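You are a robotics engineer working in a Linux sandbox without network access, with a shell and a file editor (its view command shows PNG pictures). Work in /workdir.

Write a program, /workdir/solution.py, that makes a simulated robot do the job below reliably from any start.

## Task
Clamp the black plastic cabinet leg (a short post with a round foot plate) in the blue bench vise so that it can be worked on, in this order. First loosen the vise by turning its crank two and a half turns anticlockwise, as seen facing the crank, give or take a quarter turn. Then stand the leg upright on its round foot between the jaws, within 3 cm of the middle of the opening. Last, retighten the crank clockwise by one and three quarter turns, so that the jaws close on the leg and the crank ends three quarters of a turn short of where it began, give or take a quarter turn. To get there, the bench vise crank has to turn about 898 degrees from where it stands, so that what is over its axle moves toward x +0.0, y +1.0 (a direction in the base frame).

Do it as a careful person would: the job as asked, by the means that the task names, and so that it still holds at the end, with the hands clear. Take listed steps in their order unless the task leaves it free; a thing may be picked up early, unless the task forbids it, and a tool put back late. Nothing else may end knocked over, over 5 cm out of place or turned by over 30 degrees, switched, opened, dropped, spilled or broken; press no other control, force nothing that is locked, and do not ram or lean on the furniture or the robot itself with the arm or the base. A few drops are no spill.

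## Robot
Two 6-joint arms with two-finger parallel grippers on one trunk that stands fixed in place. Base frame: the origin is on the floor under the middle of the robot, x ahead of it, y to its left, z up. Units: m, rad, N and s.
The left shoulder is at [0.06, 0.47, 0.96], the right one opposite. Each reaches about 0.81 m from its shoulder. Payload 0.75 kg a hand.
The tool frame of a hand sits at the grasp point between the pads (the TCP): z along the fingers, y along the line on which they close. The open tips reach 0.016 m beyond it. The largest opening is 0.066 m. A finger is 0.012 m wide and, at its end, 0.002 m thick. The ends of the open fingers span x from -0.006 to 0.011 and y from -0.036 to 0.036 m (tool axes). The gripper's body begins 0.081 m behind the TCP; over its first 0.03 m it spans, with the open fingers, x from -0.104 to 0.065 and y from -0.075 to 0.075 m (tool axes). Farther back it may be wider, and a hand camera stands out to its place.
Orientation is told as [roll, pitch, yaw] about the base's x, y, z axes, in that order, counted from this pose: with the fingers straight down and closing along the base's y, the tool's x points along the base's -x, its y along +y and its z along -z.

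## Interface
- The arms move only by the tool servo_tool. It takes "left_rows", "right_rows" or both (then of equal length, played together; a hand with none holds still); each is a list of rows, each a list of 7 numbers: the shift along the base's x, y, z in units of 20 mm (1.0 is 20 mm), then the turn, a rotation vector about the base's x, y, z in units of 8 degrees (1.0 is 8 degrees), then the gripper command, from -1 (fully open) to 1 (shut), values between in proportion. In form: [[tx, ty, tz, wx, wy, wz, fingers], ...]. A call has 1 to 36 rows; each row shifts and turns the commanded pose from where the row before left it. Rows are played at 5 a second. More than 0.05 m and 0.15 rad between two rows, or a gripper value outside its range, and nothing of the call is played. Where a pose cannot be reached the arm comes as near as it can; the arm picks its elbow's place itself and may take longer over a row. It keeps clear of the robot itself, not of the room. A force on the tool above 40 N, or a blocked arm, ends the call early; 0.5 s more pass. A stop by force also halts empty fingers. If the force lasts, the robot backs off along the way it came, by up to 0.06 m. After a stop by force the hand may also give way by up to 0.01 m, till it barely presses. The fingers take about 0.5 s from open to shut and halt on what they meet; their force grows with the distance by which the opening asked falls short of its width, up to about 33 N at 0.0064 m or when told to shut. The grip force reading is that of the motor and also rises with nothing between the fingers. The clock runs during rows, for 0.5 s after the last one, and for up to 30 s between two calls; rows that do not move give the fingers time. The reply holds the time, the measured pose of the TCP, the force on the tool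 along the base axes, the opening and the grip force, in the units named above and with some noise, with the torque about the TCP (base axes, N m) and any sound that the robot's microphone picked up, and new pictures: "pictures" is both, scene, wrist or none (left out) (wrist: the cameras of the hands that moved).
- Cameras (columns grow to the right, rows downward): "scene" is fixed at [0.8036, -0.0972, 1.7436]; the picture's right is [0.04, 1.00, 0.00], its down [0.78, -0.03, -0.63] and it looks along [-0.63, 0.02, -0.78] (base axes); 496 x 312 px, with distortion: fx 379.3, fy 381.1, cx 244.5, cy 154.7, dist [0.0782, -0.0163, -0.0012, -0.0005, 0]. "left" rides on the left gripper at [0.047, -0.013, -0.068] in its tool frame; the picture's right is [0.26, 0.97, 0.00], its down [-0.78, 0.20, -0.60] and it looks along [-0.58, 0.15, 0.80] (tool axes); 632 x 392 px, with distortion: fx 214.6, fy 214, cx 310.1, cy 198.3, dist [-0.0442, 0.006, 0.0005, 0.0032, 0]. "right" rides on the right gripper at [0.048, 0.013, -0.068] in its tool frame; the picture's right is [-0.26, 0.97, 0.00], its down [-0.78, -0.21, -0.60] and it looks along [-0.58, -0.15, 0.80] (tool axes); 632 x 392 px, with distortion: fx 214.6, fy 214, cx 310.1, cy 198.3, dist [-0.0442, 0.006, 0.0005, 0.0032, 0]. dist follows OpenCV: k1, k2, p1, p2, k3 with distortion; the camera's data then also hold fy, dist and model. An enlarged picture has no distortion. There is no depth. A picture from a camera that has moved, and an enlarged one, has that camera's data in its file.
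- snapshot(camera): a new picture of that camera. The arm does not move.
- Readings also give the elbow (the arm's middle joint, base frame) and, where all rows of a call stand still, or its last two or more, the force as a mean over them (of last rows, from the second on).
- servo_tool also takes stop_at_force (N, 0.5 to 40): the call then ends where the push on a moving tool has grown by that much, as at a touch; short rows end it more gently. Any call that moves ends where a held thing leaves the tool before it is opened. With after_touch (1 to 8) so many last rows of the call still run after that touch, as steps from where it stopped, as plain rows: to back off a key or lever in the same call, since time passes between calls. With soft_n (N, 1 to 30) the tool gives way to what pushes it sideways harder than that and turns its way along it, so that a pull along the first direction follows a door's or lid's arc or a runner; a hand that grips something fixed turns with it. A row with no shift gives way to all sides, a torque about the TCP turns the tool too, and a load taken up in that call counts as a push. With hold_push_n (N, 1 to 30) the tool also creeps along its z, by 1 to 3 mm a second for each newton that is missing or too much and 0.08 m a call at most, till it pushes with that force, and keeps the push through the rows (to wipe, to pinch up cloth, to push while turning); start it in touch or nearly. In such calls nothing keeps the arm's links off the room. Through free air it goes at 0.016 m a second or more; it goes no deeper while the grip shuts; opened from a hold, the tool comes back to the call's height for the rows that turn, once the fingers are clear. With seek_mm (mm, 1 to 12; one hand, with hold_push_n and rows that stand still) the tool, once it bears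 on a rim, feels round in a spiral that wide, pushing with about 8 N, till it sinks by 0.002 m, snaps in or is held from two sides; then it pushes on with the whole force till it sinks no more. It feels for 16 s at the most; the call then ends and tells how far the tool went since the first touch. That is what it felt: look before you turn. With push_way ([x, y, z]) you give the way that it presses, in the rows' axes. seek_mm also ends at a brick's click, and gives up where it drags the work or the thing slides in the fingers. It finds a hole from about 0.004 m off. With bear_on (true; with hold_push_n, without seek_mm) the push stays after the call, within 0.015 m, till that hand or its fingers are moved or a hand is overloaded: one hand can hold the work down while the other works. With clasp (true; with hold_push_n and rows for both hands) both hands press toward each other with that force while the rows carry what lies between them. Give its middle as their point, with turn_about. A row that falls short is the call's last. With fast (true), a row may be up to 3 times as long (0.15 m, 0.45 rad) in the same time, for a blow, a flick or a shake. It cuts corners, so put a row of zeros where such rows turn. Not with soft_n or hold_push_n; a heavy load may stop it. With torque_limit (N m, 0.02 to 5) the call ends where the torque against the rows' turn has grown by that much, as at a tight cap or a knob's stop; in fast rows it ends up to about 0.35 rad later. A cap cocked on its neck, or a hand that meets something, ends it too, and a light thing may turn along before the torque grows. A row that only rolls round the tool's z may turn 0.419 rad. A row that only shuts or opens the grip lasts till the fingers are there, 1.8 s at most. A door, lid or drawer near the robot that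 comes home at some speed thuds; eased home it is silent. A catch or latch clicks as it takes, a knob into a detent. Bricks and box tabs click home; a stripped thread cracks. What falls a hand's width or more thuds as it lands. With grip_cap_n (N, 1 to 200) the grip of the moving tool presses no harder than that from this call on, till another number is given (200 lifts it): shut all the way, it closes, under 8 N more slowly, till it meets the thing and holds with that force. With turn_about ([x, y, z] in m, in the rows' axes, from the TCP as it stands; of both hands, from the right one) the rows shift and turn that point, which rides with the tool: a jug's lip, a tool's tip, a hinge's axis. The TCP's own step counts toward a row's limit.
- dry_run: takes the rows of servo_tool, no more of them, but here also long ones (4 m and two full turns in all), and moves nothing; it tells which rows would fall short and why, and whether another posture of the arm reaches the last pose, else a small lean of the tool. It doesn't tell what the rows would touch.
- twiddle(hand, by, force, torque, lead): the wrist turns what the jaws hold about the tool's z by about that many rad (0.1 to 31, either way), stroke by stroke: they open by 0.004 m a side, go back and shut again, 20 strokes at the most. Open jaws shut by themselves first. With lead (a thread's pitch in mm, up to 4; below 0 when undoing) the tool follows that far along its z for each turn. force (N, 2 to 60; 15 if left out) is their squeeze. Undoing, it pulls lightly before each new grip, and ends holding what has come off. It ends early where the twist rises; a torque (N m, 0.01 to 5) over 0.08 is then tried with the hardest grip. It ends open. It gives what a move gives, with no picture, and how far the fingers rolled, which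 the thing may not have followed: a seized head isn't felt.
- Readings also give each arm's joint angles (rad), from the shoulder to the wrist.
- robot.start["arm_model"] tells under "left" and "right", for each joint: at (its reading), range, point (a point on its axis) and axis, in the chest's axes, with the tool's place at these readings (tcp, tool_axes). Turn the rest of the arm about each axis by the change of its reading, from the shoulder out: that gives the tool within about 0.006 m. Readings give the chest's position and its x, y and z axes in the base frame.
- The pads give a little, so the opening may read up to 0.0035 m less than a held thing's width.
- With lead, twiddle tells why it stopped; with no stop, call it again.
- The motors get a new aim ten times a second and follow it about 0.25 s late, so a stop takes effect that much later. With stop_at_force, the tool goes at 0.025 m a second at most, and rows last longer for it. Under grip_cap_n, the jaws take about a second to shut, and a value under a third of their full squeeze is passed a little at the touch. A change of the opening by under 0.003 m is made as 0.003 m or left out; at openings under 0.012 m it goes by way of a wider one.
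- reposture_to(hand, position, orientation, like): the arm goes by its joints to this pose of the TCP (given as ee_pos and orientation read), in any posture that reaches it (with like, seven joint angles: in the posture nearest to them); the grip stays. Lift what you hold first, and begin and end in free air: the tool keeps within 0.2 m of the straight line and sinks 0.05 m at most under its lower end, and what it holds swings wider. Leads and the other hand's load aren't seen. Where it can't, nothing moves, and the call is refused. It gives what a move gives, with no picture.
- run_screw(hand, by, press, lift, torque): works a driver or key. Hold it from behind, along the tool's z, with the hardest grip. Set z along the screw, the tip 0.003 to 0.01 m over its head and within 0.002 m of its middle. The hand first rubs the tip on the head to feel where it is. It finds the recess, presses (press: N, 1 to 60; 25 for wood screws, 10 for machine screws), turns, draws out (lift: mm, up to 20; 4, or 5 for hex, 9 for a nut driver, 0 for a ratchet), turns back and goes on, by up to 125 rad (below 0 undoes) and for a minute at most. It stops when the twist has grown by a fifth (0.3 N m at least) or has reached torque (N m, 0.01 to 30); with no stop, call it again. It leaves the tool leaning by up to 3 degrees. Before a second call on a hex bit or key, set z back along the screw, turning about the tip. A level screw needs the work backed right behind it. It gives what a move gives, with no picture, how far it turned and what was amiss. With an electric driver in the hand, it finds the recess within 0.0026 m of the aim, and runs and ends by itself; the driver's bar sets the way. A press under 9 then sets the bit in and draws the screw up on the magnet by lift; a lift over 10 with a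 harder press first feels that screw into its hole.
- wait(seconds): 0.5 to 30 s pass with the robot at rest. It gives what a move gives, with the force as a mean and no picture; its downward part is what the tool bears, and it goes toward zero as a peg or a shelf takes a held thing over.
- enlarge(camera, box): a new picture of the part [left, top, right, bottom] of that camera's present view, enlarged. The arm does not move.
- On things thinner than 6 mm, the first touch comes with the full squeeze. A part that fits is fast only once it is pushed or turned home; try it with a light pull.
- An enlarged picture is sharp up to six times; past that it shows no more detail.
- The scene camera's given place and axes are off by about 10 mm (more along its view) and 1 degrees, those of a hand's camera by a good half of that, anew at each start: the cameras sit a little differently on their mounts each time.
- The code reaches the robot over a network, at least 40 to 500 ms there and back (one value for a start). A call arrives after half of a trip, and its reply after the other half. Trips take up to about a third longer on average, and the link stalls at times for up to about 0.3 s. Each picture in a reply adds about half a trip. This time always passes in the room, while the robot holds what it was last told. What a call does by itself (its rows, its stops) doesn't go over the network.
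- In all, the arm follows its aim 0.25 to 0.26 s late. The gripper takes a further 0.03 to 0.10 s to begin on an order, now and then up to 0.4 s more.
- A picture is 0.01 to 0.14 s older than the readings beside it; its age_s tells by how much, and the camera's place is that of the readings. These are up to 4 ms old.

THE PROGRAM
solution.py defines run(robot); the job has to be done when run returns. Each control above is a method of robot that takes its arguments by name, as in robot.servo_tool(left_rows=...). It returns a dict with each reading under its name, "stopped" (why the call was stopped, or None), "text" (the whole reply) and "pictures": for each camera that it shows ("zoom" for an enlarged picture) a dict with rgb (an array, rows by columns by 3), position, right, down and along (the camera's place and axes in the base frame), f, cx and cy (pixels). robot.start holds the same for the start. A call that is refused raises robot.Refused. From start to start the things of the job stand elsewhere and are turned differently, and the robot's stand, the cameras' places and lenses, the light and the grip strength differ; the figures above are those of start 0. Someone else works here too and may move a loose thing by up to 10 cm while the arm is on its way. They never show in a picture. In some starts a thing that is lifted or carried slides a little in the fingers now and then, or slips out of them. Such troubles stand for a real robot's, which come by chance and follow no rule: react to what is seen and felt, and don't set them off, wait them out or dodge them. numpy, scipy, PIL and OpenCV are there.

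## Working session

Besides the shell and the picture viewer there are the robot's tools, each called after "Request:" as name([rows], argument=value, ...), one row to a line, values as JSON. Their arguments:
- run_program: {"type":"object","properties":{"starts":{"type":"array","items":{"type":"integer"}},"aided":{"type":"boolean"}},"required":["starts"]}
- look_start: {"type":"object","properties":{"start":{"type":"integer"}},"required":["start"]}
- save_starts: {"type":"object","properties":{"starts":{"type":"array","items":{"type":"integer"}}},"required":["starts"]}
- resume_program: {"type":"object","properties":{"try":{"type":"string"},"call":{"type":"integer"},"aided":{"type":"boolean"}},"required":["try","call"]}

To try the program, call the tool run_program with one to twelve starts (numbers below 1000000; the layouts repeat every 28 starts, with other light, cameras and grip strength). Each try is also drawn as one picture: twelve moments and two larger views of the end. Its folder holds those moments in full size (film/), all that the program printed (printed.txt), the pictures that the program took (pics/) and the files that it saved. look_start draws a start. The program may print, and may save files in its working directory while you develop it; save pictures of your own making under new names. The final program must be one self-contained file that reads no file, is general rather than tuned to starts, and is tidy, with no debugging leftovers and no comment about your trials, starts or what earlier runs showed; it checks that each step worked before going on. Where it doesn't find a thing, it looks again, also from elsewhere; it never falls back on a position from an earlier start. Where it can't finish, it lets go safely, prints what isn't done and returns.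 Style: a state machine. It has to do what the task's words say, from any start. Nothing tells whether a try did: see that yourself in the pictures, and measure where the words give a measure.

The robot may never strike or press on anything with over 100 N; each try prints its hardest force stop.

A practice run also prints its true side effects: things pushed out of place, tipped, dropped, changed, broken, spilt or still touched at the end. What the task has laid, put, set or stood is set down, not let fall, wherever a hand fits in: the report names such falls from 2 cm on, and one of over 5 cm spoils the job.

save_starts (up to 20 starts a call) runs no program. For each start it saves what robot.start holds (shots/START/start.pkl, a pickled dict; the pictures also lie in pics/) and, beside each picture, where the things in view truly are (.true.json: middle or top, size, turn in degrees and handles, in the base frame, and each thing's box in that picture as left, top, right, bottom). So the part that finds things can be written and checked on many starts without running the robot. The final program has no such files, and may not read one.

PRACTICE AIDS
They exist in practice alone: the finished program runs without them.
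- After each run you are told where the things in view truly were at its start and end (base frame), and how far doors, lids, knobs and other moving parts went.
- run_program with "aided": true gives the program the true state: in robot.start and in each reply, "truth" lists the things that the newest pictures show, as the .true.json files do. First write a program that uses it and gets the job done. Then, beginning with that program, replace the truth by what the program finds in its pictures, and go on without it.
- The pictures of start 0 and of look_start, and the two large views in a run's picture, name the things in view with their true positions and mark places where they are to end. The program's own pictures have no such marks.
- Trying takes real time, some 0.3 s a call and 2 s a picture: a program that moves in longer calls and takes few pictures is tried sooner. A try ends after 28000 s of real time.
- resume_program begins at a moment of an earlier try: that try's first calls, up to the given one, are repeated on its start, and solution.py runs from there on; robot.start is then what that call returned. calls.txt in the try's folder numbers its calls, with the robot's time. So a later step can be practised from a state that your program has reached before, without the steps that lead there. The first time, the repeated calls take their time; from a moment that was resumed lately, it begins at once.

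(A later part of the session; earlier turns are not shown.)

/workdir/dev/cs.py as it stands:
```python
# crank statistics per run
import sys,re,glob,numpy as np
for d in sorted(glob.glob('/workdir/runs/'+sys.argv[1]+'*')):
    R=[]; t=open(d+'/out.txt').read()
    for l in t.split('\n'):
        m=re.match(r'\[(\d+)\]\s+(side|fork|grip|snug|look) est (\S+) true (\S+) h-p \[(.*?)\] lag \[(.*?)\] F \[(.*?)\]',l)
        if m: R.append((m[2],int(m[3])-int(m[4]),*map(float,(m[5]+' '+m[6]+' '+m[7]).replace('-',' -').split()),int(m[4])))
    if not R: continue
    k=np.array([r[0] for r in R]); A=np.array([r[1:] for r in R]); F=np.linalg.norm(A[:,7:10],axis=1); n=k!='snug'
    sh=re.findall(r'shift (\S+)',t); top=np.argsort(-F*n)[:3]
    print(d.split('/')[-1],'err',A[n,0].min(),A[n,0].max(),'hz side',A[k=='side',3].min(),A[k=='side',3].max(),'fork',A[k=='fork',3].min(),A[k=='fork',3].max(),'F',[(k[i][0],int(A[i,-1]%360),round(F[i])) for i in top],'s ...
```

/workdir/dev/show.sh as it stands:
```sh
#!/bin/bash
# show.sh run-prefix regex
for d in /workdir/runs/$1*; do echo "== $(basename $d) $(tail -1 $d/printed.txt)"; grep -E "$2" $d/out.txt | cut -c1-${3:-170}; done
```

Request:
run_program(starts=[61,62,66,83], aided=true)

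```text
start 61: the program ran to its end; ended at 574 s after 357 calls; force stops 0; side effects: none; picture: runs/023_start61/film.png
truly, at the start (base frame, m): bench vise crank middle [0.363, 0.172, 0.899], turned to 3378.0 degrees (shut 0.0, open 4200.0); cabinet leg middle [0.55, -0.036, 0.927], turned -174.0 degrees; bench vise throat top [0.53, 0.2, 0.94], turned -90.0 degrees; staple gun lever middle [0.542, -0.375, 1.006], turned to -0.0 degrees (shut 0.0, open 19.0); bench vise jaw middle [0.506, 0.2, 0.953], slid to 0.0563 (shut 0.0, open 0.07); staple gun middle [0.54, -0.39, 0.932], turned -98.0 degrees
truly, at the end (base frame, m): bench vise crank middle [0.359, 0.241, 0.921], turned to 3137.2 degrees (shut 0.0, open 4200.0); cabinet leg middle [0.556, 0.202, 0.988], turned 157.0 degrees; bench vise throat top [0.53, 0.2, 0.94], turned -90.0 degrees; bench vise jaw middle [0.502, 0.2, 0.953], slid to 0.0523 (shut 0.0, open 0.07); staple gun lever middle [0.542, -0.375, 1.006], turned to -0.0 degrees (shut 0.0, open 19.0); staple gun middle [0.54, -0.39, 0.932], turned -98.0 degrees
truly, parts that move: bench vise crank turns from 0 (shut) to 4200 (open) degrees: 3378 at the start, 2483.1 to 3378 on the way, 3137.2 at the end; staple gun lever turns from 0 (shut) to 19 (open) degrees: -0 at the start, -0 to -0 on the way, -0 at the end; bench vise jaw slides from 0 (shut) to 70 (open) mm: 56.3 at the start, 41.4 to 56.3 on the way, 52.3 at the end; hinge borer feed lever turns from 0 (shut) to 60 (open) degrees: -0 at the start, -0 to -0 on the way, -0 at the end; laser measure switch slides from 0 (shut) to 14 (open) mm: 0 at the start, 0 to 0 on the way, 0 at the end; laser measure measure key slides from 0 (shut) to 3 (open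) mm: -0 at the start, -0 to -0 on the way, -0 at the end; line laser switch slides from 0 (shut) to 14 (open) mm: -0 at the start, -0 to -0 on the way, -0 at the end; stud finder switch slides from 0 (shut) to 14 (open) mm: 0 at the start, 0 to 0 on the way, 0 at the end
Done: the leg is clamped upright in the vise.

start 62: the program ran to its end; ended at 653 s after 326 calls; force stops 0; side effects: leveller on the floor; leveller was dropped, not set down; picture: runs/023_start62/film.png
truly, at the start (base frame, m): bench vise crank middle [0.213, 0.222, 0.899], turned to 3378.0 degrees (shut 0.0, open 4200.0); cabinet leg middle [0.372, 0.054, 0.927], turned -15.0 degrees; bench vise throat top [0.38, 0.25, 0.94], turned -90.0 degrees; staple gun lever middle [0.392, -0.325, 1.006], turned to -0.0 degrees (shut 0.0, open 19.0); bench vise jaw middle [0.356, 0.25, 0.953], slid to 0.0563 (shut 0.0, open 0.07); staple gun middle [0.39, -0.34, 0.932], turned -98.0 degrees; brad nailer trigger middle [0.52, -0.678, 0.91], slid to -0.0 (shut 0.0, open 0.008); brad nailer middle [0.549, -0.692, 0.91], turned -90.0 degrees; stud finder switch middle [0.613, -0.365, 0.916], slid to 0.0 (shut 0.0, open 0.014); brad box middle [0.64, -0.54, 0.894], turned -100.0 degrees; stud finder middle [0.64, -0.37, 0.896], turned -100.0 degrees
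truly, at the end (base frame, m): bench vise crank middle [0.198, 0.278, 0.961], turned to 2477.3 degrees (shut 0.0, open 4200.0); staple gun lever middle [0.392, -0.325, 1.006], turned to -0.0 degrees (shut 0.0, open 19.0); bench vise jaw middle [0.341, 0.25, 0.953], slid to 0.0413 (shut 0.0, open 0.07); staple gun middle [0.39, -0.34, 0.932], turned -98.0 degrees; brad nailer trigger middle [0.52, -0.678, 0.91], slid to -0.0 (shut 0.0, open 0.008); brad nailer middle [0.549, -0.692, 0.91], turned -90.0 degrees; stud finder switch middle [0.613, -0.365, 0.916], slid to 0.0 (shut 0.0, open 0.014); brad box middle [0.64, -0.54, 0.894], turned -100.0 degrees; stud finder middle [0.64, -0.37, 0.896], turned -100.0 degrees
truly, parts that move: bench vise crank turns from 0 (shut) to 4200 (open) degrees: 3378 at the start, 2477.3 to 3378.8 on the way, 2477.3 at the end; staple gun lever turns from 0 (shut) to 19 (open) degrees: -0 at the start, -0 to -0 on the way, -0 at the end; bench vise jaw slides from 0 (shut) to 70 (open) mm: 56.3 at the start, 41.3 to 56.3 on the way, 41.3 at the end; brad nailer trigger slides from 0 (shut) to 8 (open) mm: -0 at the start, -0 to -0 on the way, -0 at the end; stud finder switch slides from 0 (shut) to 14 (open) mm: 0 at the start, 0 to 0 on the way, 0 at the end; laser measure switch slides from 0 (shut) to 14 (open) mm: 0 at the start, 0 to 0 on the way, 0 at the end; laser measure measure key slides from 0 (shut) to 3 (open) mm: -0 at the start, -0 to -0 on the way, -0 at the end; line laser switch slides from 0 (shut) to 14 (open) mm: -0 at the start, -0 to -0 on the way, -0 at the end
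Not done: standing the leg in it, retightening it (the leg is nowhere to be seen).

start 66: the program ran to its end; ended at 623 s after 358 calls; force stops 0; side effects: none; picture: runs/023_start66/film.png
truly, at the start (base frame, m): bench vise crank middle [0.363, 0.222, 0.899], turned to 3378.0 degrees (shut 0.0, open 4200.0); cabinet leg middle [0.534, 0.067, 0.927], turned -15.0 degrees; bench vise throat top [0.53, 0.25, 0.94], turned -90.0 degrees; bench vise jaw middle [0.506, 0.25, 0.953], slid to 0.0563 (shut 0.0, open 0.07); staple gun lever middle [0.542, -0.325, 1.006], turned to -0.0 degrees (shut 0.0, open 19.0); staple gun middle [0.54, -0.34, 0.932], turned -98.0 degrees
truly, at the end (base frame, m): bench vise crank middle [0.359, 0.291, 0.921], turned to 3137.1 degrees (shut 0.0, open 4200.0); cabinet leg middle [0.556, 0.252, 0.988], turned -23.0 degrees; bench vise throat top [0.53, 0.25, 0.94], turned -90.0 degrees; bench vise jaw middle [0.502, 0.25, 0.953], slid to 0.0523 (shut 0.0, open 0.07); staple gun lever middle [0.542, -0.325, 1.006], turned to -0.0 degrees (shut 0.0, open 19.0); staple gun middle [0.54, -0.34, 0.932], turned -98.0 degrees
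truly, parts that move: bench vise crank turns from 0 (shut) to 4200 (open) degrees: 3378 at the start, 2474.3 to 3379.1 on the way, 3137.1 at the end; bench vise jaw slides from 0 (shut) to 70 (open) mm: 56.3 at the start, 41.2 to 56.3 on the way, 52.3 at the end; staple gun lever turns from 0 (shut) to 19 (open) degrees: -0 at the start, -0 to -0 on the way, -0 at the end; hinge borer quill slides from 0 (shut) to 60 (open) mm: -0 at the start, -0 to -0 on the way, -0 at the end; laser measure switch slides from 0 (shut) to 14 (open) mm: 0 at the start, 0 to 0 on the way, 0 at the end; laser measure measure key slides from 0 (shut) to 3 (open) mm: -0 at the start, -0 to -0 on the way, -0 at the end; line laser switch slides from 0 (shut) to 14 (open) mm: -0 at the start, -0 to -0 on the way, -0 at the end; hinge borer feed lever turns from 0 (shut) to 60 (open) degrees: -0 at the start, -0 to -0 on the way, -0 at the end
Done: the leg is clamped upright in the vise.

start 83: the program ran to its end; ended at 599 s after 346 calls; force stops 0; side effects: none; picture: runs/023_start83/film.png
truly, at the start (base frame, m): bench vise crank middle [0.313, 0.222, 0.899], turned to 3378.0 degrees (shut 0.0, open 4200.0); cabinet leg middle [0.48, 0.139, 0.927], turned -5.0 degrees; bench vise throat top [0.48, 0.25, 0.94], turned -90.0 degrees; bench vise jaw middle [0.456, 0.25, 0.953], slid to 0.0563 (shut 0.0, open 0.07); staple gun lever middle [0.492, -0.325, 1.006], turned to -0.0 degrees (shut 0.0, open 19.0); staple gun middle [0.49, -0.34, 0.932], turned -98.0 degrees
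truly, at the end (base frame, m): bench vise crank middle [0.309, 0.291, 0.92], turned to 3136.2 degrees (shut 0.0, open 4200.0); cabinet leg middle [0.506, 0.253, 0.988], turned -23.0 degrees; bench vise throat top [0.48, 0.25, 0.94], turned -90.0 degrees; bench vise jaw middle [0.452, 0.25, 0.953], slid to 0.0523 (shut 0.0, open 0.07); staple gun lever middle [0.492, -0.325, 1.006], turned to -0.0 degrees (shut 0.0, open 19.0); staple gun middle [0.49, -0.34, 0.932], turned -98.0 degrees
truly, parts that move: bench vise crank turns from 0 (shut) to 4200 (open) degrees: 3378 at the start, 2477.9 to 3378.9 on the way, 3136.2 at the end; bench vise jaw slides from 0 (shut) to 70 (open) mm: 56.3 at the start, 41.3 to 56.3 on the way, 52.3 at the end; staple gun lever turns from 0 (shut) to 19 (open) degrees: -0 at the start, -0 to -0 on the way, -0 at the end; laser measure switch slides from 0 (shut) to 14 (open) mm: 0 at the start, 0 to 0 on the way, 0 at the end; laser measure measure key slides from 0 (shut) to 3 (open) mm: -0 at the start, -0 to -0 on the way, -0 at the end; line laser switch slides from 0 (shut) to 14 (open) mm: -0 at the start, -0 to -0 on the way, -0 at the end; hinge borer feed lever turns from 0 (shut) to 60 (open) degrees: -0 at the start, -0 to -0 on the way, -0 at the end
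Done: the leg is clamped upright in the vise.
```

```bash
cd /workdir; python dev/cs.py 023; dev/show.sh 023 '!!|leg sc|STATE (give|stage|pick)|Error' 150
```

```text
023_start61 err -6.0 10.0 hz side -3.0 11.0 fork -4.0 10.0 F [('s', 246, 25), ('s', 247, 24), ('s', 63, 24)] snug [120 115 109 104  98  95] [33.] look -2.0 2.0 !! 0 reads 4 views 4
023_start62 err -5.0 2.0 hz side -7.0 3.0 fork -13.0 -2.0 F [('s', 242, 30), ('s', 241, 29), ('s', 235, 27)] snug [] [] look 0.0 1.0 !! 1 reads 2 views 2
023_start66 err -4.0 9.0 hz side -9.0 5.0 fork -13.0 5.0 F [('s', 250, 28), ('s', 63, 27), ('s', 249, 27)] snug [114 108 103  98  95] [33.] look -1.0 2.0 !! 0 reads 4 views 4
023_start83 err -3.0 6.0 hz side -14.0 1.0 fork -14.0 -1.0 F [('s', 251, 27), ('s', 239, 26), ('s', 234, 25)] snug [114 108 103  98  95] [32.] look -1.0 1.0 !! 0 reads 4 views 4
== 023_start61 Done: the leg is clamped upright in the vise.
[160]  leg scene [ -2.3 -25.4   0.7] e [ 0.1 -0.1  0.1] lean [0. 0.] sup 1.00 32 ([0.55, -0.036, 0.927], 0)
[163]  leg scan [ 2.5  5.4 -1. ] e [ 1.4 -4.  -1.5] lean [0. 0.] sup 0.97 71 ([0.55, -0.036, 0.927], 0)
[163] STATE pick_leg
== 023_start62 Not done: standing the leg in it, retightening it (the leg is nowhere to be seen).
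[167]  leg scene [-20.9   2.3   0.7] e [ 0.1 -0.  -0.1] lean [0. 0.] sup 1.00 28 ([0.372, 0.054, 0.927], 0)
[170]  leg scan [ 0.2 -5.2  0.1] e [-0.3  1.7  0.4] lean [0. 0.] sup 0.92 51 ([0.372, 0.054, 0.927], 0)
[170] STATE pick_leg
[232] STATE give_leg_back
[235] !! ['stopped in row 6 (left hand): the held thing left the tool; the commanded pose is now the measured one']
[237]  leg scene [-18.3   6.3   1.1] e [ 0.  -0.  -0.2] lean [83.9 34.4] sup 0.97 37 ([0.282, 0.409, 0.903], 93)
[242]  leg scan None ([0.025, 0.354, 0.021], 94)
[245]  leg scan None ([0.025, 0.354, 0.021], 94)
[248]  leg scan None ([0.025, 0.354, 0.021], 94)
[251]  leg scan None ([0.025, 0.354, 0.021], 94)
[254]  leg scan None ([0.025, 0.354, 0.021], 94)
[257]  leg scan None ([0.025, 0.354, 0.021], 94)
[260]  leg scan None ([0.025, 0.354, 0.021], 94)
[263]  leg scan None ([0.025, 0.354, 0.021], 94)
[265]  leg scene None None
[268]  leg scan None None
[271]  leg scan None None
[274]  leg scan None None
[277]  leg scan None None
[278]  leg scan None None
[281]  leg scan None None
[282]  leg scan None None
[284]  leg scene None None
[287]  leg scan None None
[290]  leg scan None None
[293]  leg scan None None
[296]  leg scan None None
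[299]  leg scan None None
[302]  leg scan None None
[305]  leg scan None None
[307]  leg scene None None
[310]  leg scan None None
[313]  leg scan None None
[316]  leg scan None None
[319]  leg scan None None
[320]  leg scan None None
[323]  leg scan None None
[324]  leg scan None None
== 023_start66 Done: the leg is clamped upright in the vise.
[163]  leg scene [2.1 8.3 0.5] e [ 0.  -0.1 -0.1] lean [0. 0.] sup 1.00 25 ([0.534, 0.067, 0.927], 0)
[166]  leg scan [ 2.4  3.7 -0.2] e [ 0.9 -1.4 -0.4] lean [0. 0.] sup 0.98 64 ([0.534, 0.067, 0.927], 0)
[166] STATE pick_leg
== 023_start83 Done: the leg is clamped upright in the vise.
[168]  leg scene [5.1 3.2 0.3] e [ 0.  -0.2 -0. ] lean [0. 0.] sup 1.00 30 ([0.48, 0.139, 0.927], 0)
[171]  leg scan [4.2 1.1 0.7] e [-0.2  1.1  0.7] lean [0. 0.] sup 0.96 54 ([0.48, 0.139, 0.927], 0)
[171] STATE pick_leg
```

```bash
cd /workdir; ls; ls dev; ls runs | tail -20; sed -n 1,400p runs/023_start62/out.txt | cut -c1-220 | tail -120
```

```text
dev
pics
runs
shots
solution.py
start0
v
F1.pkl
P1.json
ba0.py
ba1.py
base.py
c0.py
c1.py
cr.sh
cs.py
dbg.py
dist.py
e1.py
e2.py
e3.py
e4.py
e5.py
f0.py
f1.py
f2.py
hook.py
ik.py
lk.py
mk.sh
mont.py
p1_vision.py
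p2_find.py
p3_arm.py
p4_job.py
p4_old.txt
p4_v21.txt
show.sh
sub.py
t1.py
t2.py
t3.py
t4.py
t5.py
t6.py
t7.py
t8.py
t9.py
vis0.py
x1.py
x2.py
x3.py
020_start6
021_start49
021_start50
021_start52
021_start53
021_start56
021_start57
021_start60
021_start61
021_start66
021_start67
021_start69
021_start70
022_start61
022_start62
022_start66
023_start61
023_start62
023_start66
023_start83
[143]  vise [-7.8 -2.   2.4] [2.2 1.1 3. ] yaw 1.72 gap 56.44 ang 633 sup 0.81 165
[143]    look est 633 true 633 h-p [ 6.  8. -9.] lag [-1.  2. -6.] F [ 0. -6. -6.] w 45.50
[146]    grip est 633 true 633 h-p [ 5. 10.  5.] lag [-0. -0.  1.] F [-2. -6.  5.] w 20.10
[147]    side est 651 true 652 h-p [ 5. 11.  1.] lag [ 1. -0. -9.] F [  4.  -9. -13.] w 20.50
[148]    side est 668 true 671 h-p [ 5. 10. -0.] lag [ 1. -0. -7.] F [  5. -12. -10.] w 21.10
[149]    side est 680 true 682 h-p [ 6. 10. -3.] lag [ 1. -1. -5.] F [  3. -16.  -5.] w 21.50
[151]  vise [-6.2 -1.7  3.1] [1.9 1.4 2.6] yaw 1.72 gap 57.10 ang 682 sup 0.76 205
[151]    look est 682 true 682 h-p [ 7.  8. -4.] lag [ 0.  1. -4.] F [  0. -11.  -3.] w 45.50
[154]    fork est 733 true 732 h-p [ 7.  5. -4.] lag [-0. -2.  1.] F [  1. -14.   3.] w 31.00
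[156]  vise [-3.5 -1.6  4.2] [2.2 1.5 2.5] yaw 1.72 gap 57.73 ang 732 sup 0.80 180
[156]    look est 732 true 732 h-p [ 8.  3. -4.] lag [-1.  0. -0.] F [-1. -8.  1.] w 46.20
[159]    fork est 763 true 763 h-p [ 6.  6. -9.] lag [-1. -3.  2.] F [  1. -15.   1.] w 31.70
[161]  vise [-1.9 -1.1  4.1] [2.5 1.6 2.5] yaw 1.72 gap 58.07 ang 763 sup 0.73 199
[161]    look est 763 true 763 h-p [ 6.  4. -8.] lag [-1. -0.  1.] F [-2. -9.  1.] w 45.90
[163] STATE read_crank
[166]  vise [-1.4  1.8  2.9] [1.4 2.1 1.2] yaw 1.72 gap 57.89 ang 763 sup 0.79 180
[166] crank 44 0.49 0.22
[166]  vise [-1.4  1.1  1.7] [1.3 2.3 1. ] yaw 1.72 gap 57.65 ang 763 sup 0.76 293
[166] STATE find_leg
[167]  leg scene [-20.9   2.3   0.7] e [ 0.1 -0.  -0.1] lean [0. 0.] sup 1.00 28 ([0.372, 0.054, 0.927], 0)
[170]  vise [-5.4 -3.4 -0.9] [-0.4  1.7  0.3] yaw 1.72 gap 57.94 ang 763 sup 0.80 211
[170]  leg scan [ 0.2 -5.2  0.1] e [-0.3  1.7  0.4] lean [0. 0.] sup 0.92 51 ([0.372, 0.054, 0.927], 0)
[170] STATE pick_leg
[172] grasp 20 -53 True
[174]  vise [-5.4 -4.4 -1.9] [-0.8  1.6  0.8] yaw 1.72 gap 57.94 ang 763 sup 0.94 133
[174]  leg near [-0.6 -6.   0.6] e [-0.2  1.6  0.4] lean [0. 0.] sup 0.87 75 ([0.372, 0.054, 0.927], 0)
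[180]  vise [-5.2 -4.7 -2.1] [-0.6  1.6  0.8] yaw 1.72 gap 57.94 ang 763 sup 0.40 15
[180]  leg near [-2.  -6.1  0.7] e [-0.   1.6  0.4] lean [0. 0.] sup 0.89 109 ([0.372, 0.054, 0.927], 0)
[183]  vise [-5.4 -4.4 -1.9] [-0.8  1.6  0.8] yaw 1.72 gap 57.94 ang 763 sup 0.00 0
[183]  leg near [-2.7 -6.3  0.9] e [0.1 1.8 0.4] lean [0. 0.] sup 0.81 156 ([0.372, 0.054, 0.927], 0)
[199] widths [38.3 36.  38. ] 15.86
[205]  vise [-5.6 -5.1 -1.1] [-0.1  1.9  0.9] yaw 1.72 gap 57.94 ang 763 sup 0.68 28
[205]  leg near [-3.1 -6.9  1.5] e [0.4 2.  0.5] lean [0. 0.] sup 0.83 156 ([0.372, 0.055, 0.927], 0)
[211]  leg held [-2.7 -7.2  0.7] e [-0.8  1.6  0.8] lean [-0.5  0.5] sup 0.83 113 ([0.371, 0.056, 0.947], 1)
[211] STATE place_leg
[213] gate 0.00 [ 0.5 -0.4  4.5] [ 0.  0. 15.] true [ -28.5 -196.    73.5] tilt 1 yaw 29.0 w 36.0 F [ -8.  12. -10.]
[215]  vise [ 0.4 -1.4 -1.4] [-1.9  1.   0.4] yaw 1.72 gap 57.83 ang 763 sup 0.72 221
[215]  leg held [-0.5 -2.6 -1.8] e [-1.9  1.   0.4] lean [-1.3  1.5] sup 0.88 116 ([0.398, 0.285, 1.06], 2)
[216] foot [-3.8 33.8 72.2] [-1.3  1.5] true [-2.5 35.  72.5] tilt 2 yaw 22.0 w 36.0 F [14. -6.  3.]
[219]  vise [ 0.4 -1.3 -1.2] [-1.8  1.1  0.4] yaw 1.72 gap 57.83 ang 763 sup 0.70 227
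[219]  leg held [-0.9 -2.  -1.4] e [-1.8  1.1  0.4] lean [0.5 0.2] sup 0.80 116 ([0.4, 0.285, 1.053], 1)
[220] foot [-1.  35.6 65.3] [0.5 0.2] true [-1.5 35.  65.5] tilt 1 yaw 22.0 w 36.0 F [15. -4.  6.]
[226]  vise [ 0.4 -1.1 -1.5] [-1.6  1.   0.6] yaw 1.72 gap 57.85 ang 763 sup 0.68 243
[226]  leg held [-1.3  9.9  5.1] e [-1.6  1.   0.6] lean [13.2  0. ] sup 0.45 117 ([0.402, 0.275, 1.035], 0)
[227] foot [ 1.1 47.7 55.3] [13.2  0. ] true [ 1.5 25.  47.5] tilt 0 yaw 22.0 w 36.0 F [-10.   3.  -6.]
[232]  vise [-0.5 -0.9 -3.3] [-1.6  0.4  0.9] yaw 1.72 gap 58.19 ang 763 sup 0.81 247
[232]  leg held [-0.9 10.9  0.5] e [-1.6  0.4  0.9] lean [-0.2  0.8] sup 0.34 116 ([0.401, 0.252, 1.019], 14)
[232] STATE give_leg_back
[235] !! ['stopped in row 6 (left hand): the held thing left the tool; the commanded pose is now the measured one']
[236] STATE find_leg
[237]  leg scene [-18.3   6.3   1.1] e [ 0.  -0.  -0.2] lean [83.9 34.4] sup 0.97 37 ([0.282, 0.409, 0.903], 93)
[240] anchor [ 0.2  0.  -0.3]
[242]  vise [ 3.8  6.7 -0.2] [-1.7  0.7 -0.2] yaw 1.72 gap 58.02 ang 763 sup 0.77 147
[242]  leg scan None ([0.025, 0.354, 0.021], 94)
[245]  vise [ 2.8 -0.1  0.3] [-1.  1.  0.] yaw 1.72 gap 58.01 ang 763 sup 0.80 224
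[245]  leg scan None ([0.025, 0.354, 0.021], 94)
[248]  vise [ 3.3 -1.7  0.3] [-0.9  0.7 -0.4] yaw 1.72 gap 58.04 ang 763 sup 0.81 195
[248]  leg scan None ([0.025, 0.354, 0.021], 94)
[251]  vise [-3.2 -4.7 -3.2] [-0.7  1.4 -0.2] yaw 1.72 gap 58.04 ang 763 sup 0.89 66
[251]  leg scan None ([0.025, 0.354, 0.021], 94)
[254]  vise [-3.2 -4.7 -3.2] [-0.7  1.4 -0.2] yaw 1.72 gap 58.04 ang 763 sup 0.00 0
[254]  leg scan None ([0.025, 0.354, 0.021], 94)
[257]  vise [6.  3.2 0.4] [-1.6  0.7  0.6] yaw 1.72 gap 57.94 ang 763 sup 0.86 192
[257]  leg scan None ([0.025, 0.354, 0.021], 94)
[260]  vise [6.  3.2 0.4] [-1.6  0.7  0.6] yaw 1.72 gap 57.94 ang 763 sup 0.00 0
[260]  leg scan None ([0.025, 0.354, 0.021], 94)
[263]  vise [ 4.  -4.6 -0.1] [-1.3  1.1  0.2] yaw 1.72 gap 57.94 ang 763 sup 0.89 137
[263]  leg scan None ([0.025, 0.354, 0.021], 94)
[263] STATE change_hands
[264] STATE calibrate
[264] STATE find_leg
[265]  leg scene None None
[268]  vise [-2.5  1.5  0.5] [-0.3 -0.1  1.6] yaw 1.72 gap 57.97 ang 763 sup 0.88 202
[268]  leg scan None None
[271]  vise [-2.5  2.2  1.1] [-0.2 -0.2  2. ] yaw 1.72 gap 58.09 ang 763 sup 0.90 186
[271]  leg scan None None
[274]  vise [-5.8  2.1  0.3] [-0.2 -0.2  1.3] yaw 1.72 gap 58.05 ang 763 sup 0.88 143
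[274]  leg scan None None
[277]  vise [-7.9  2.4 -0.7] [-0.2 -0.4  0.9] yaw 1.72 gap 58.05 ang 763 sup 0.88 73
[277]  leg scan None None
[278]  vise [-9.1  2.5 -0.8] [-0.2 -0.3  1. ] yaw 1.72 gap 58.05 ang 763 sup 0.89 72
[278]  leg scan None None
[281]  vise [-6.9 -0.8  0.1] [-0.3 -0.1  1.5] yaw 1.72 gap 57.93 ang 763 sup 0.86 175
[281]  leg scan None None
[282]  vise [-7.2 -1.2  0.1] [-0.3  0.   1.5] yaw 1.72 gap 57.79 ang 763 sup 0.85 173
[282]  leg scan None None
[282] STATE change_hands
[283] STATE find_leg
[284]  leg scene None None
[287]  vise [ 3.  -0.4  1.2] [-0.5  1.2  0.2] yaw 1.72 gap 58.07 ang 763 sup 0.90 210
[287]  leg scan None None
[290]  vise [ 3.3 -0.1  0.8] [-0.3  1.  -0.1] yaw 1.72 gap 58.15 ang 763 sup 0.86 185
[290]  leg scan None None
[293]  vise [-3.8 -3.6 -0.1] [-0.2  1.4  0.2] yaw 1.72 gap 58.15 ang 763 sup 0.80 200
[293]  leg scan None None
[296]  vise [-3.8 -3.6 -0.1] [-0.2  1.4  0.2] yaw 1.72 gap 58.15 ang 763 sup 0.00 0
[296]  leg scan None None
[299]  vise [6.  4.2 1.4] [-1.   1.3  0.8] yaw 1.72 gap 57.95 ang 763 sup 0.81 218
[299]  leg scan None None
[302]  vise [6.  4.2 1.4] [-1.   1.3  0.8] yaw 1.72 gap 57.95 ang 763 sup 0.00 0
[302]  leg scan None None
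[305]  vise [6.  4.2 1.4] [-1.   1.3  0.8] yaw 1.72 gap 57.95 ang 763 sup 0.00 0
[305]  leg scan None None
[305] STATE change_hands
[306] STATE find_leg
[307]  leg scene None None
[310]  vise [-0.3  3.7 -3.1] [ 0.6 -0.2  1.6] yaw 1.72 gap 57.98 ang 763 sup 0.90 190
[310]  leg scan None None
[313]  vise [ 0.1  4.2 -3. ] [ 0.7 -0.3  1.9] yaw 1.72 gap 57.96 ang 763 sup 0.81 185
[313]  leg scan None None
[316]  vise [-4.4  2.1 -3.3] [ 0.4 -0.4  1.6] yaw 1.72 gap 58.07 ang 763 sup 0.89 141
[316]  leg scan None None
[319]  vise [-6.9 -0.3 -0.8] [ 0.1 -0.8  0.7] yaw 1.72 gap 58.13 ang 763 sup 0.87 83
[319]  leg scan None None
[320]  vise [-6.1 -0.7  0.2] [ 0.2 -0.9  0.7] yaw 1.72 gap 58.11 ang 763 sup 0.82 91
[320]  leg scan None None
[323]  vise [-4.9 -0.8 -3.1] [ 0.3 -0.5  1.7] yaw 1.72 gap 58.11 ang 763 sup 0.86 76
[323]  leg scan None None
[324]  vise [-4.6 -0.9 -3.5] [ 0.2 -0.5  1.6] yaw 1.72 gap 58.11 ang 763 sup 0.80 76
[324]  leg scan None None
```

```bash
cd /workdir/dev; cat p3_arm.py
```

```text
# -------------------------------------------------------------------------------- the arm

OPEN, SHUT = 0.066, 0.0
ROW_SHIFT, ROW_TURN, MOST_ROWS = 0.02, 8 * DEG, 36
FINGERS_DOWN = np.diag([-1.0, 1.0, -1.0])
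WRIST_TO_TCP, WRIST_REACH = 0.2, 0.592
SAFE_Z = 1.08                # the hand travels above the vise and its crank

Pose = namedtuple("Pose", "place axes")


def leaning(tilt, heading):
    """Tool axes with the fingers leaning from straight down toward a heading."""
    return rot(heading * Z) @ rot(-tilt * Y) @ FINGERS_DOWN


def line(start, end, step=0.03, turn=0.12):
    """The poses after start on the straight way to end."""
    shift, spin = end.place - start.place, rotvec(end.axes @ start.axes.T)
    count = int(max(np.linalg.norm(shift) / step, np.linalg.norm(spin) / turn)) + 1
    return [Pose(start.place + t * shift, rot(t * spin) @ start.axes)
            for t in np.arange(1, count + 1) / count]


def near(a, b, shift, turn):
    return np.linalg.norm(a.place - b.place) < shift and np.linalg.norm(rotvec(a.axes @ b.axes.T)) < turn


def backed(pose, distance):
    return Pose(pose.place - distance * pose.axes[:, 2], pose.axes)


def raised(pose, height):
    return Pose(pose.place + height * Z, pose.axes)


def at_least(pose, z):
    return raised(pose, max(z - pose.place[2], 0))


def through(corners, step):
    return [pose for a, b in zip(corners, corners[1:]) for pose in line(a, b, step)]


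def hand_points(opening):
    """Points all over the fingers, the gripper's body and the camera, in the tool frame."""
    corners = [points for _, points in finger_shape(opening)]
    fingers = [(points[:, None] * t + points * (1 - t)).reshape(-1, 3)
               for points in corners[::len(FINGER)] for t in (0.25, 0.5)]
    body = grid(np.linspace(-0.104, 0.065, 12), span(0.075, 0.015), (-0.081, -0.111))
    camera = grid((0.03, 0.05, 0.07), span(0.04, 0.02), (-0.064, -0.09))
    return np.vstack(corners + fingers + [body, camera])


def keeps_off(points, shape, margin):
    """Whether all the points stay about that far from the shape."""
    for _, corners in shape:
        close = points[((points > corners.min(0) - margin) & (points < corners.max(0) + margin)).all(1)]
        if len(close):
            planes = ConvexHull(corners).equations
            if (close @ planes[:, :3].T + planes[:, 3]).max(1).min() < margin:
                return False
    return True


class Arm:
    """One arm, with the pose that it was last told (aim) and its latest readings."""

    def __init__(self, robot, side):
        self.robot, self.side, self.reply = robot, side, robot.start
        self.home = self.aim = self.pose
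        self.astray, self.asked, self.mount = False, OPEN, None
        shoulder = robot.start["arm_model"][side]["point"][1]
        self.shoulder = np.add(robot.start["chest position"], shoulder)

    def reading(self, name):
        return np.array(self.reply[f"{self.side}_{name}"])

    @property
    def pose(self):
        turn = Rotation.from_euler("xyz", self.reading("orientation")).as_matrix()
        return Pose(self.reading("ee_pos"), turn @ FINGERS_DOWN)

    @property
    def opening(self):
        return float(self.reading("gripper_width"))

    def rows(self, path):
        grip = 1 - 2 * self.asked / OPEN
        return [np.r_[(b.place - a.place) / ROW_SHIFT, rotvec(b.axes @ a.axes.T) / ROW_TURN, grip].tolist()
                for a, b in zip([self.aim] + path, path)]

    def follow(self, path, **options):
        """Play a list of poses; False if the arm was stopped or could not get there."""
        for first in range(0, len(path), MOST_ROWS):
            piece = path[first:first + MOST_ROWS]
            self.reply = self.robot.servo_tool(**{f"{self.side}_rows": self.rows(piece)}, **options)
            self.aim, short = piece[-1], "out of reach" in self.reply["text"]
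            if self.reply["stopped"] or (short and not near(self.pose, self.aim, 0.03, 6 * DEG)):
                self.aim, self.astray = self.pose, True
                return False
            self.astray |= short
        return True

    def move(self, pose, step=0.03, **options):
        return self.follow(line(self.aim, pose, step), **options)

    def route(self, corners):
        return self.follow(through([self.aim] + corners, 0.025))

    def travel(self, pose):
        """Go to a pose by a way that stays above the vise in between."""
        if self.astray:
            self.move(self.lifted(self.aim, SAFE_Z))
            self.anchor()
        return self.route([self.lifted(self.aim, SAFE_Z), at_least(pose, SAFE_Z), pose])

    def lifted(self, pose, z):
        """The pose raised to that height, or as near to it as the arm is long enough for."""
        wrist = backed(pose, WRIST_TO_TCP).place - self.shoulder
        room = np.sqrt(max(WRIST_REACH ** 2 - wrist[:2] @ wrist[:2], 0)) - wrist[2] - 0.001
        return at_least(pose, min(z, pose.place[2] + room))

    def rise(self, z):
        """Go straight up until the readings show that height; the joints lag on the way up."""
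        for _ in range(4):
            if self.pose.place[2] > z - 0.005 or not self.move(raised(self.aim, z - self.pose.place[2]), 0.01):
                break
        return self.pose.place[2] > z - 0.015

    def anchor(self):
        """After a stop the aim is only known roughly: tell the arm its pose outright."""
        place, axes = self.aim
        try:
            self.reply = self.robot.reposture_to(
                hand=self.side, position=place.tolist(), like=self.reading("joint angles").tolist(),
                orientation=Rotation.from_matrix(axes @ FINGERS_DOWN).as_euler("xyz").tolist())
            self.astray = False
            note('anchor', (self.pose.place - place) * 1000) #DEV
        except self.robot.Refused:
            note('anchor refused') #DEV
            self.aim = self.pose

    def settle(self, pose, tolerance=0.0012, step=0.01, **options):
        """Move, and make up for the soft joints until the readings show the pose."""
        for _ in range(5):
            if near(self.pose, pose, tolerance, DEG):
                break
            place, axes = self.pose
            aim = Pose(self.aim.place + pose.place - place, pose.axes @ axes.T @ self.aim.axes)
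            if not self.follow(line(self.aim, aim, step) + [aim] * 2, **options):
                return False
        return True

    def grip(self, opening, force=200):
        self.asked = opening
        return self.follow([self.aim] * (5 if opening == SHUT else 2), grip_cap_n=force)

    def long_enough(self, poses):
        return all(np.linalg.norm(backed(pose, WRIST_TO_TCP).place - self.shoulder) < WRIST_REACH
                   for pose in poses)

    def reaches(self, *poses):
        if not self.long_enough(poses):
            return False
        try:
            reply = self.robot.dry_run(**{f"{self.side}_rows": self.rows(list(poses))})
        except self.robot.Refused:
            return False
        return "fall short" not in reply["text"]

    def bearing(self, spot):
        """The heading from the shoulder to a spot."""
        return np.arctan2(spot[1] - self.shoulder[1], spot[0] - self.shoulder[0])

    def calibrate(self):
        """Find the hand camera's true mount from the latest picture; False if unsure."""
        self.mount, support = fit_mount(View(self.reply["pictures"][self.side]), *self.pose, self.opening)
        return support > 0.6

    def look(self):
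        """Stand still and take a picture with the hand camera."""
        self.follow([self.aim] * 2, pictures="wrist")
        return self.view()

    def view(self):
        view, (tcp, axes) = View(self.reply["pictures"][self.side]), self.pose
        view.axes, view.place, view.pivot = axes @ self.mount.axes, tcp + axes @ self.mount.place, tcp
        into_camera = self.mount.axes.T
        view.cover(moved(finger_shape(self.opening), into_camera, -into_camera @ self.mount.place), 3)
        return view
```

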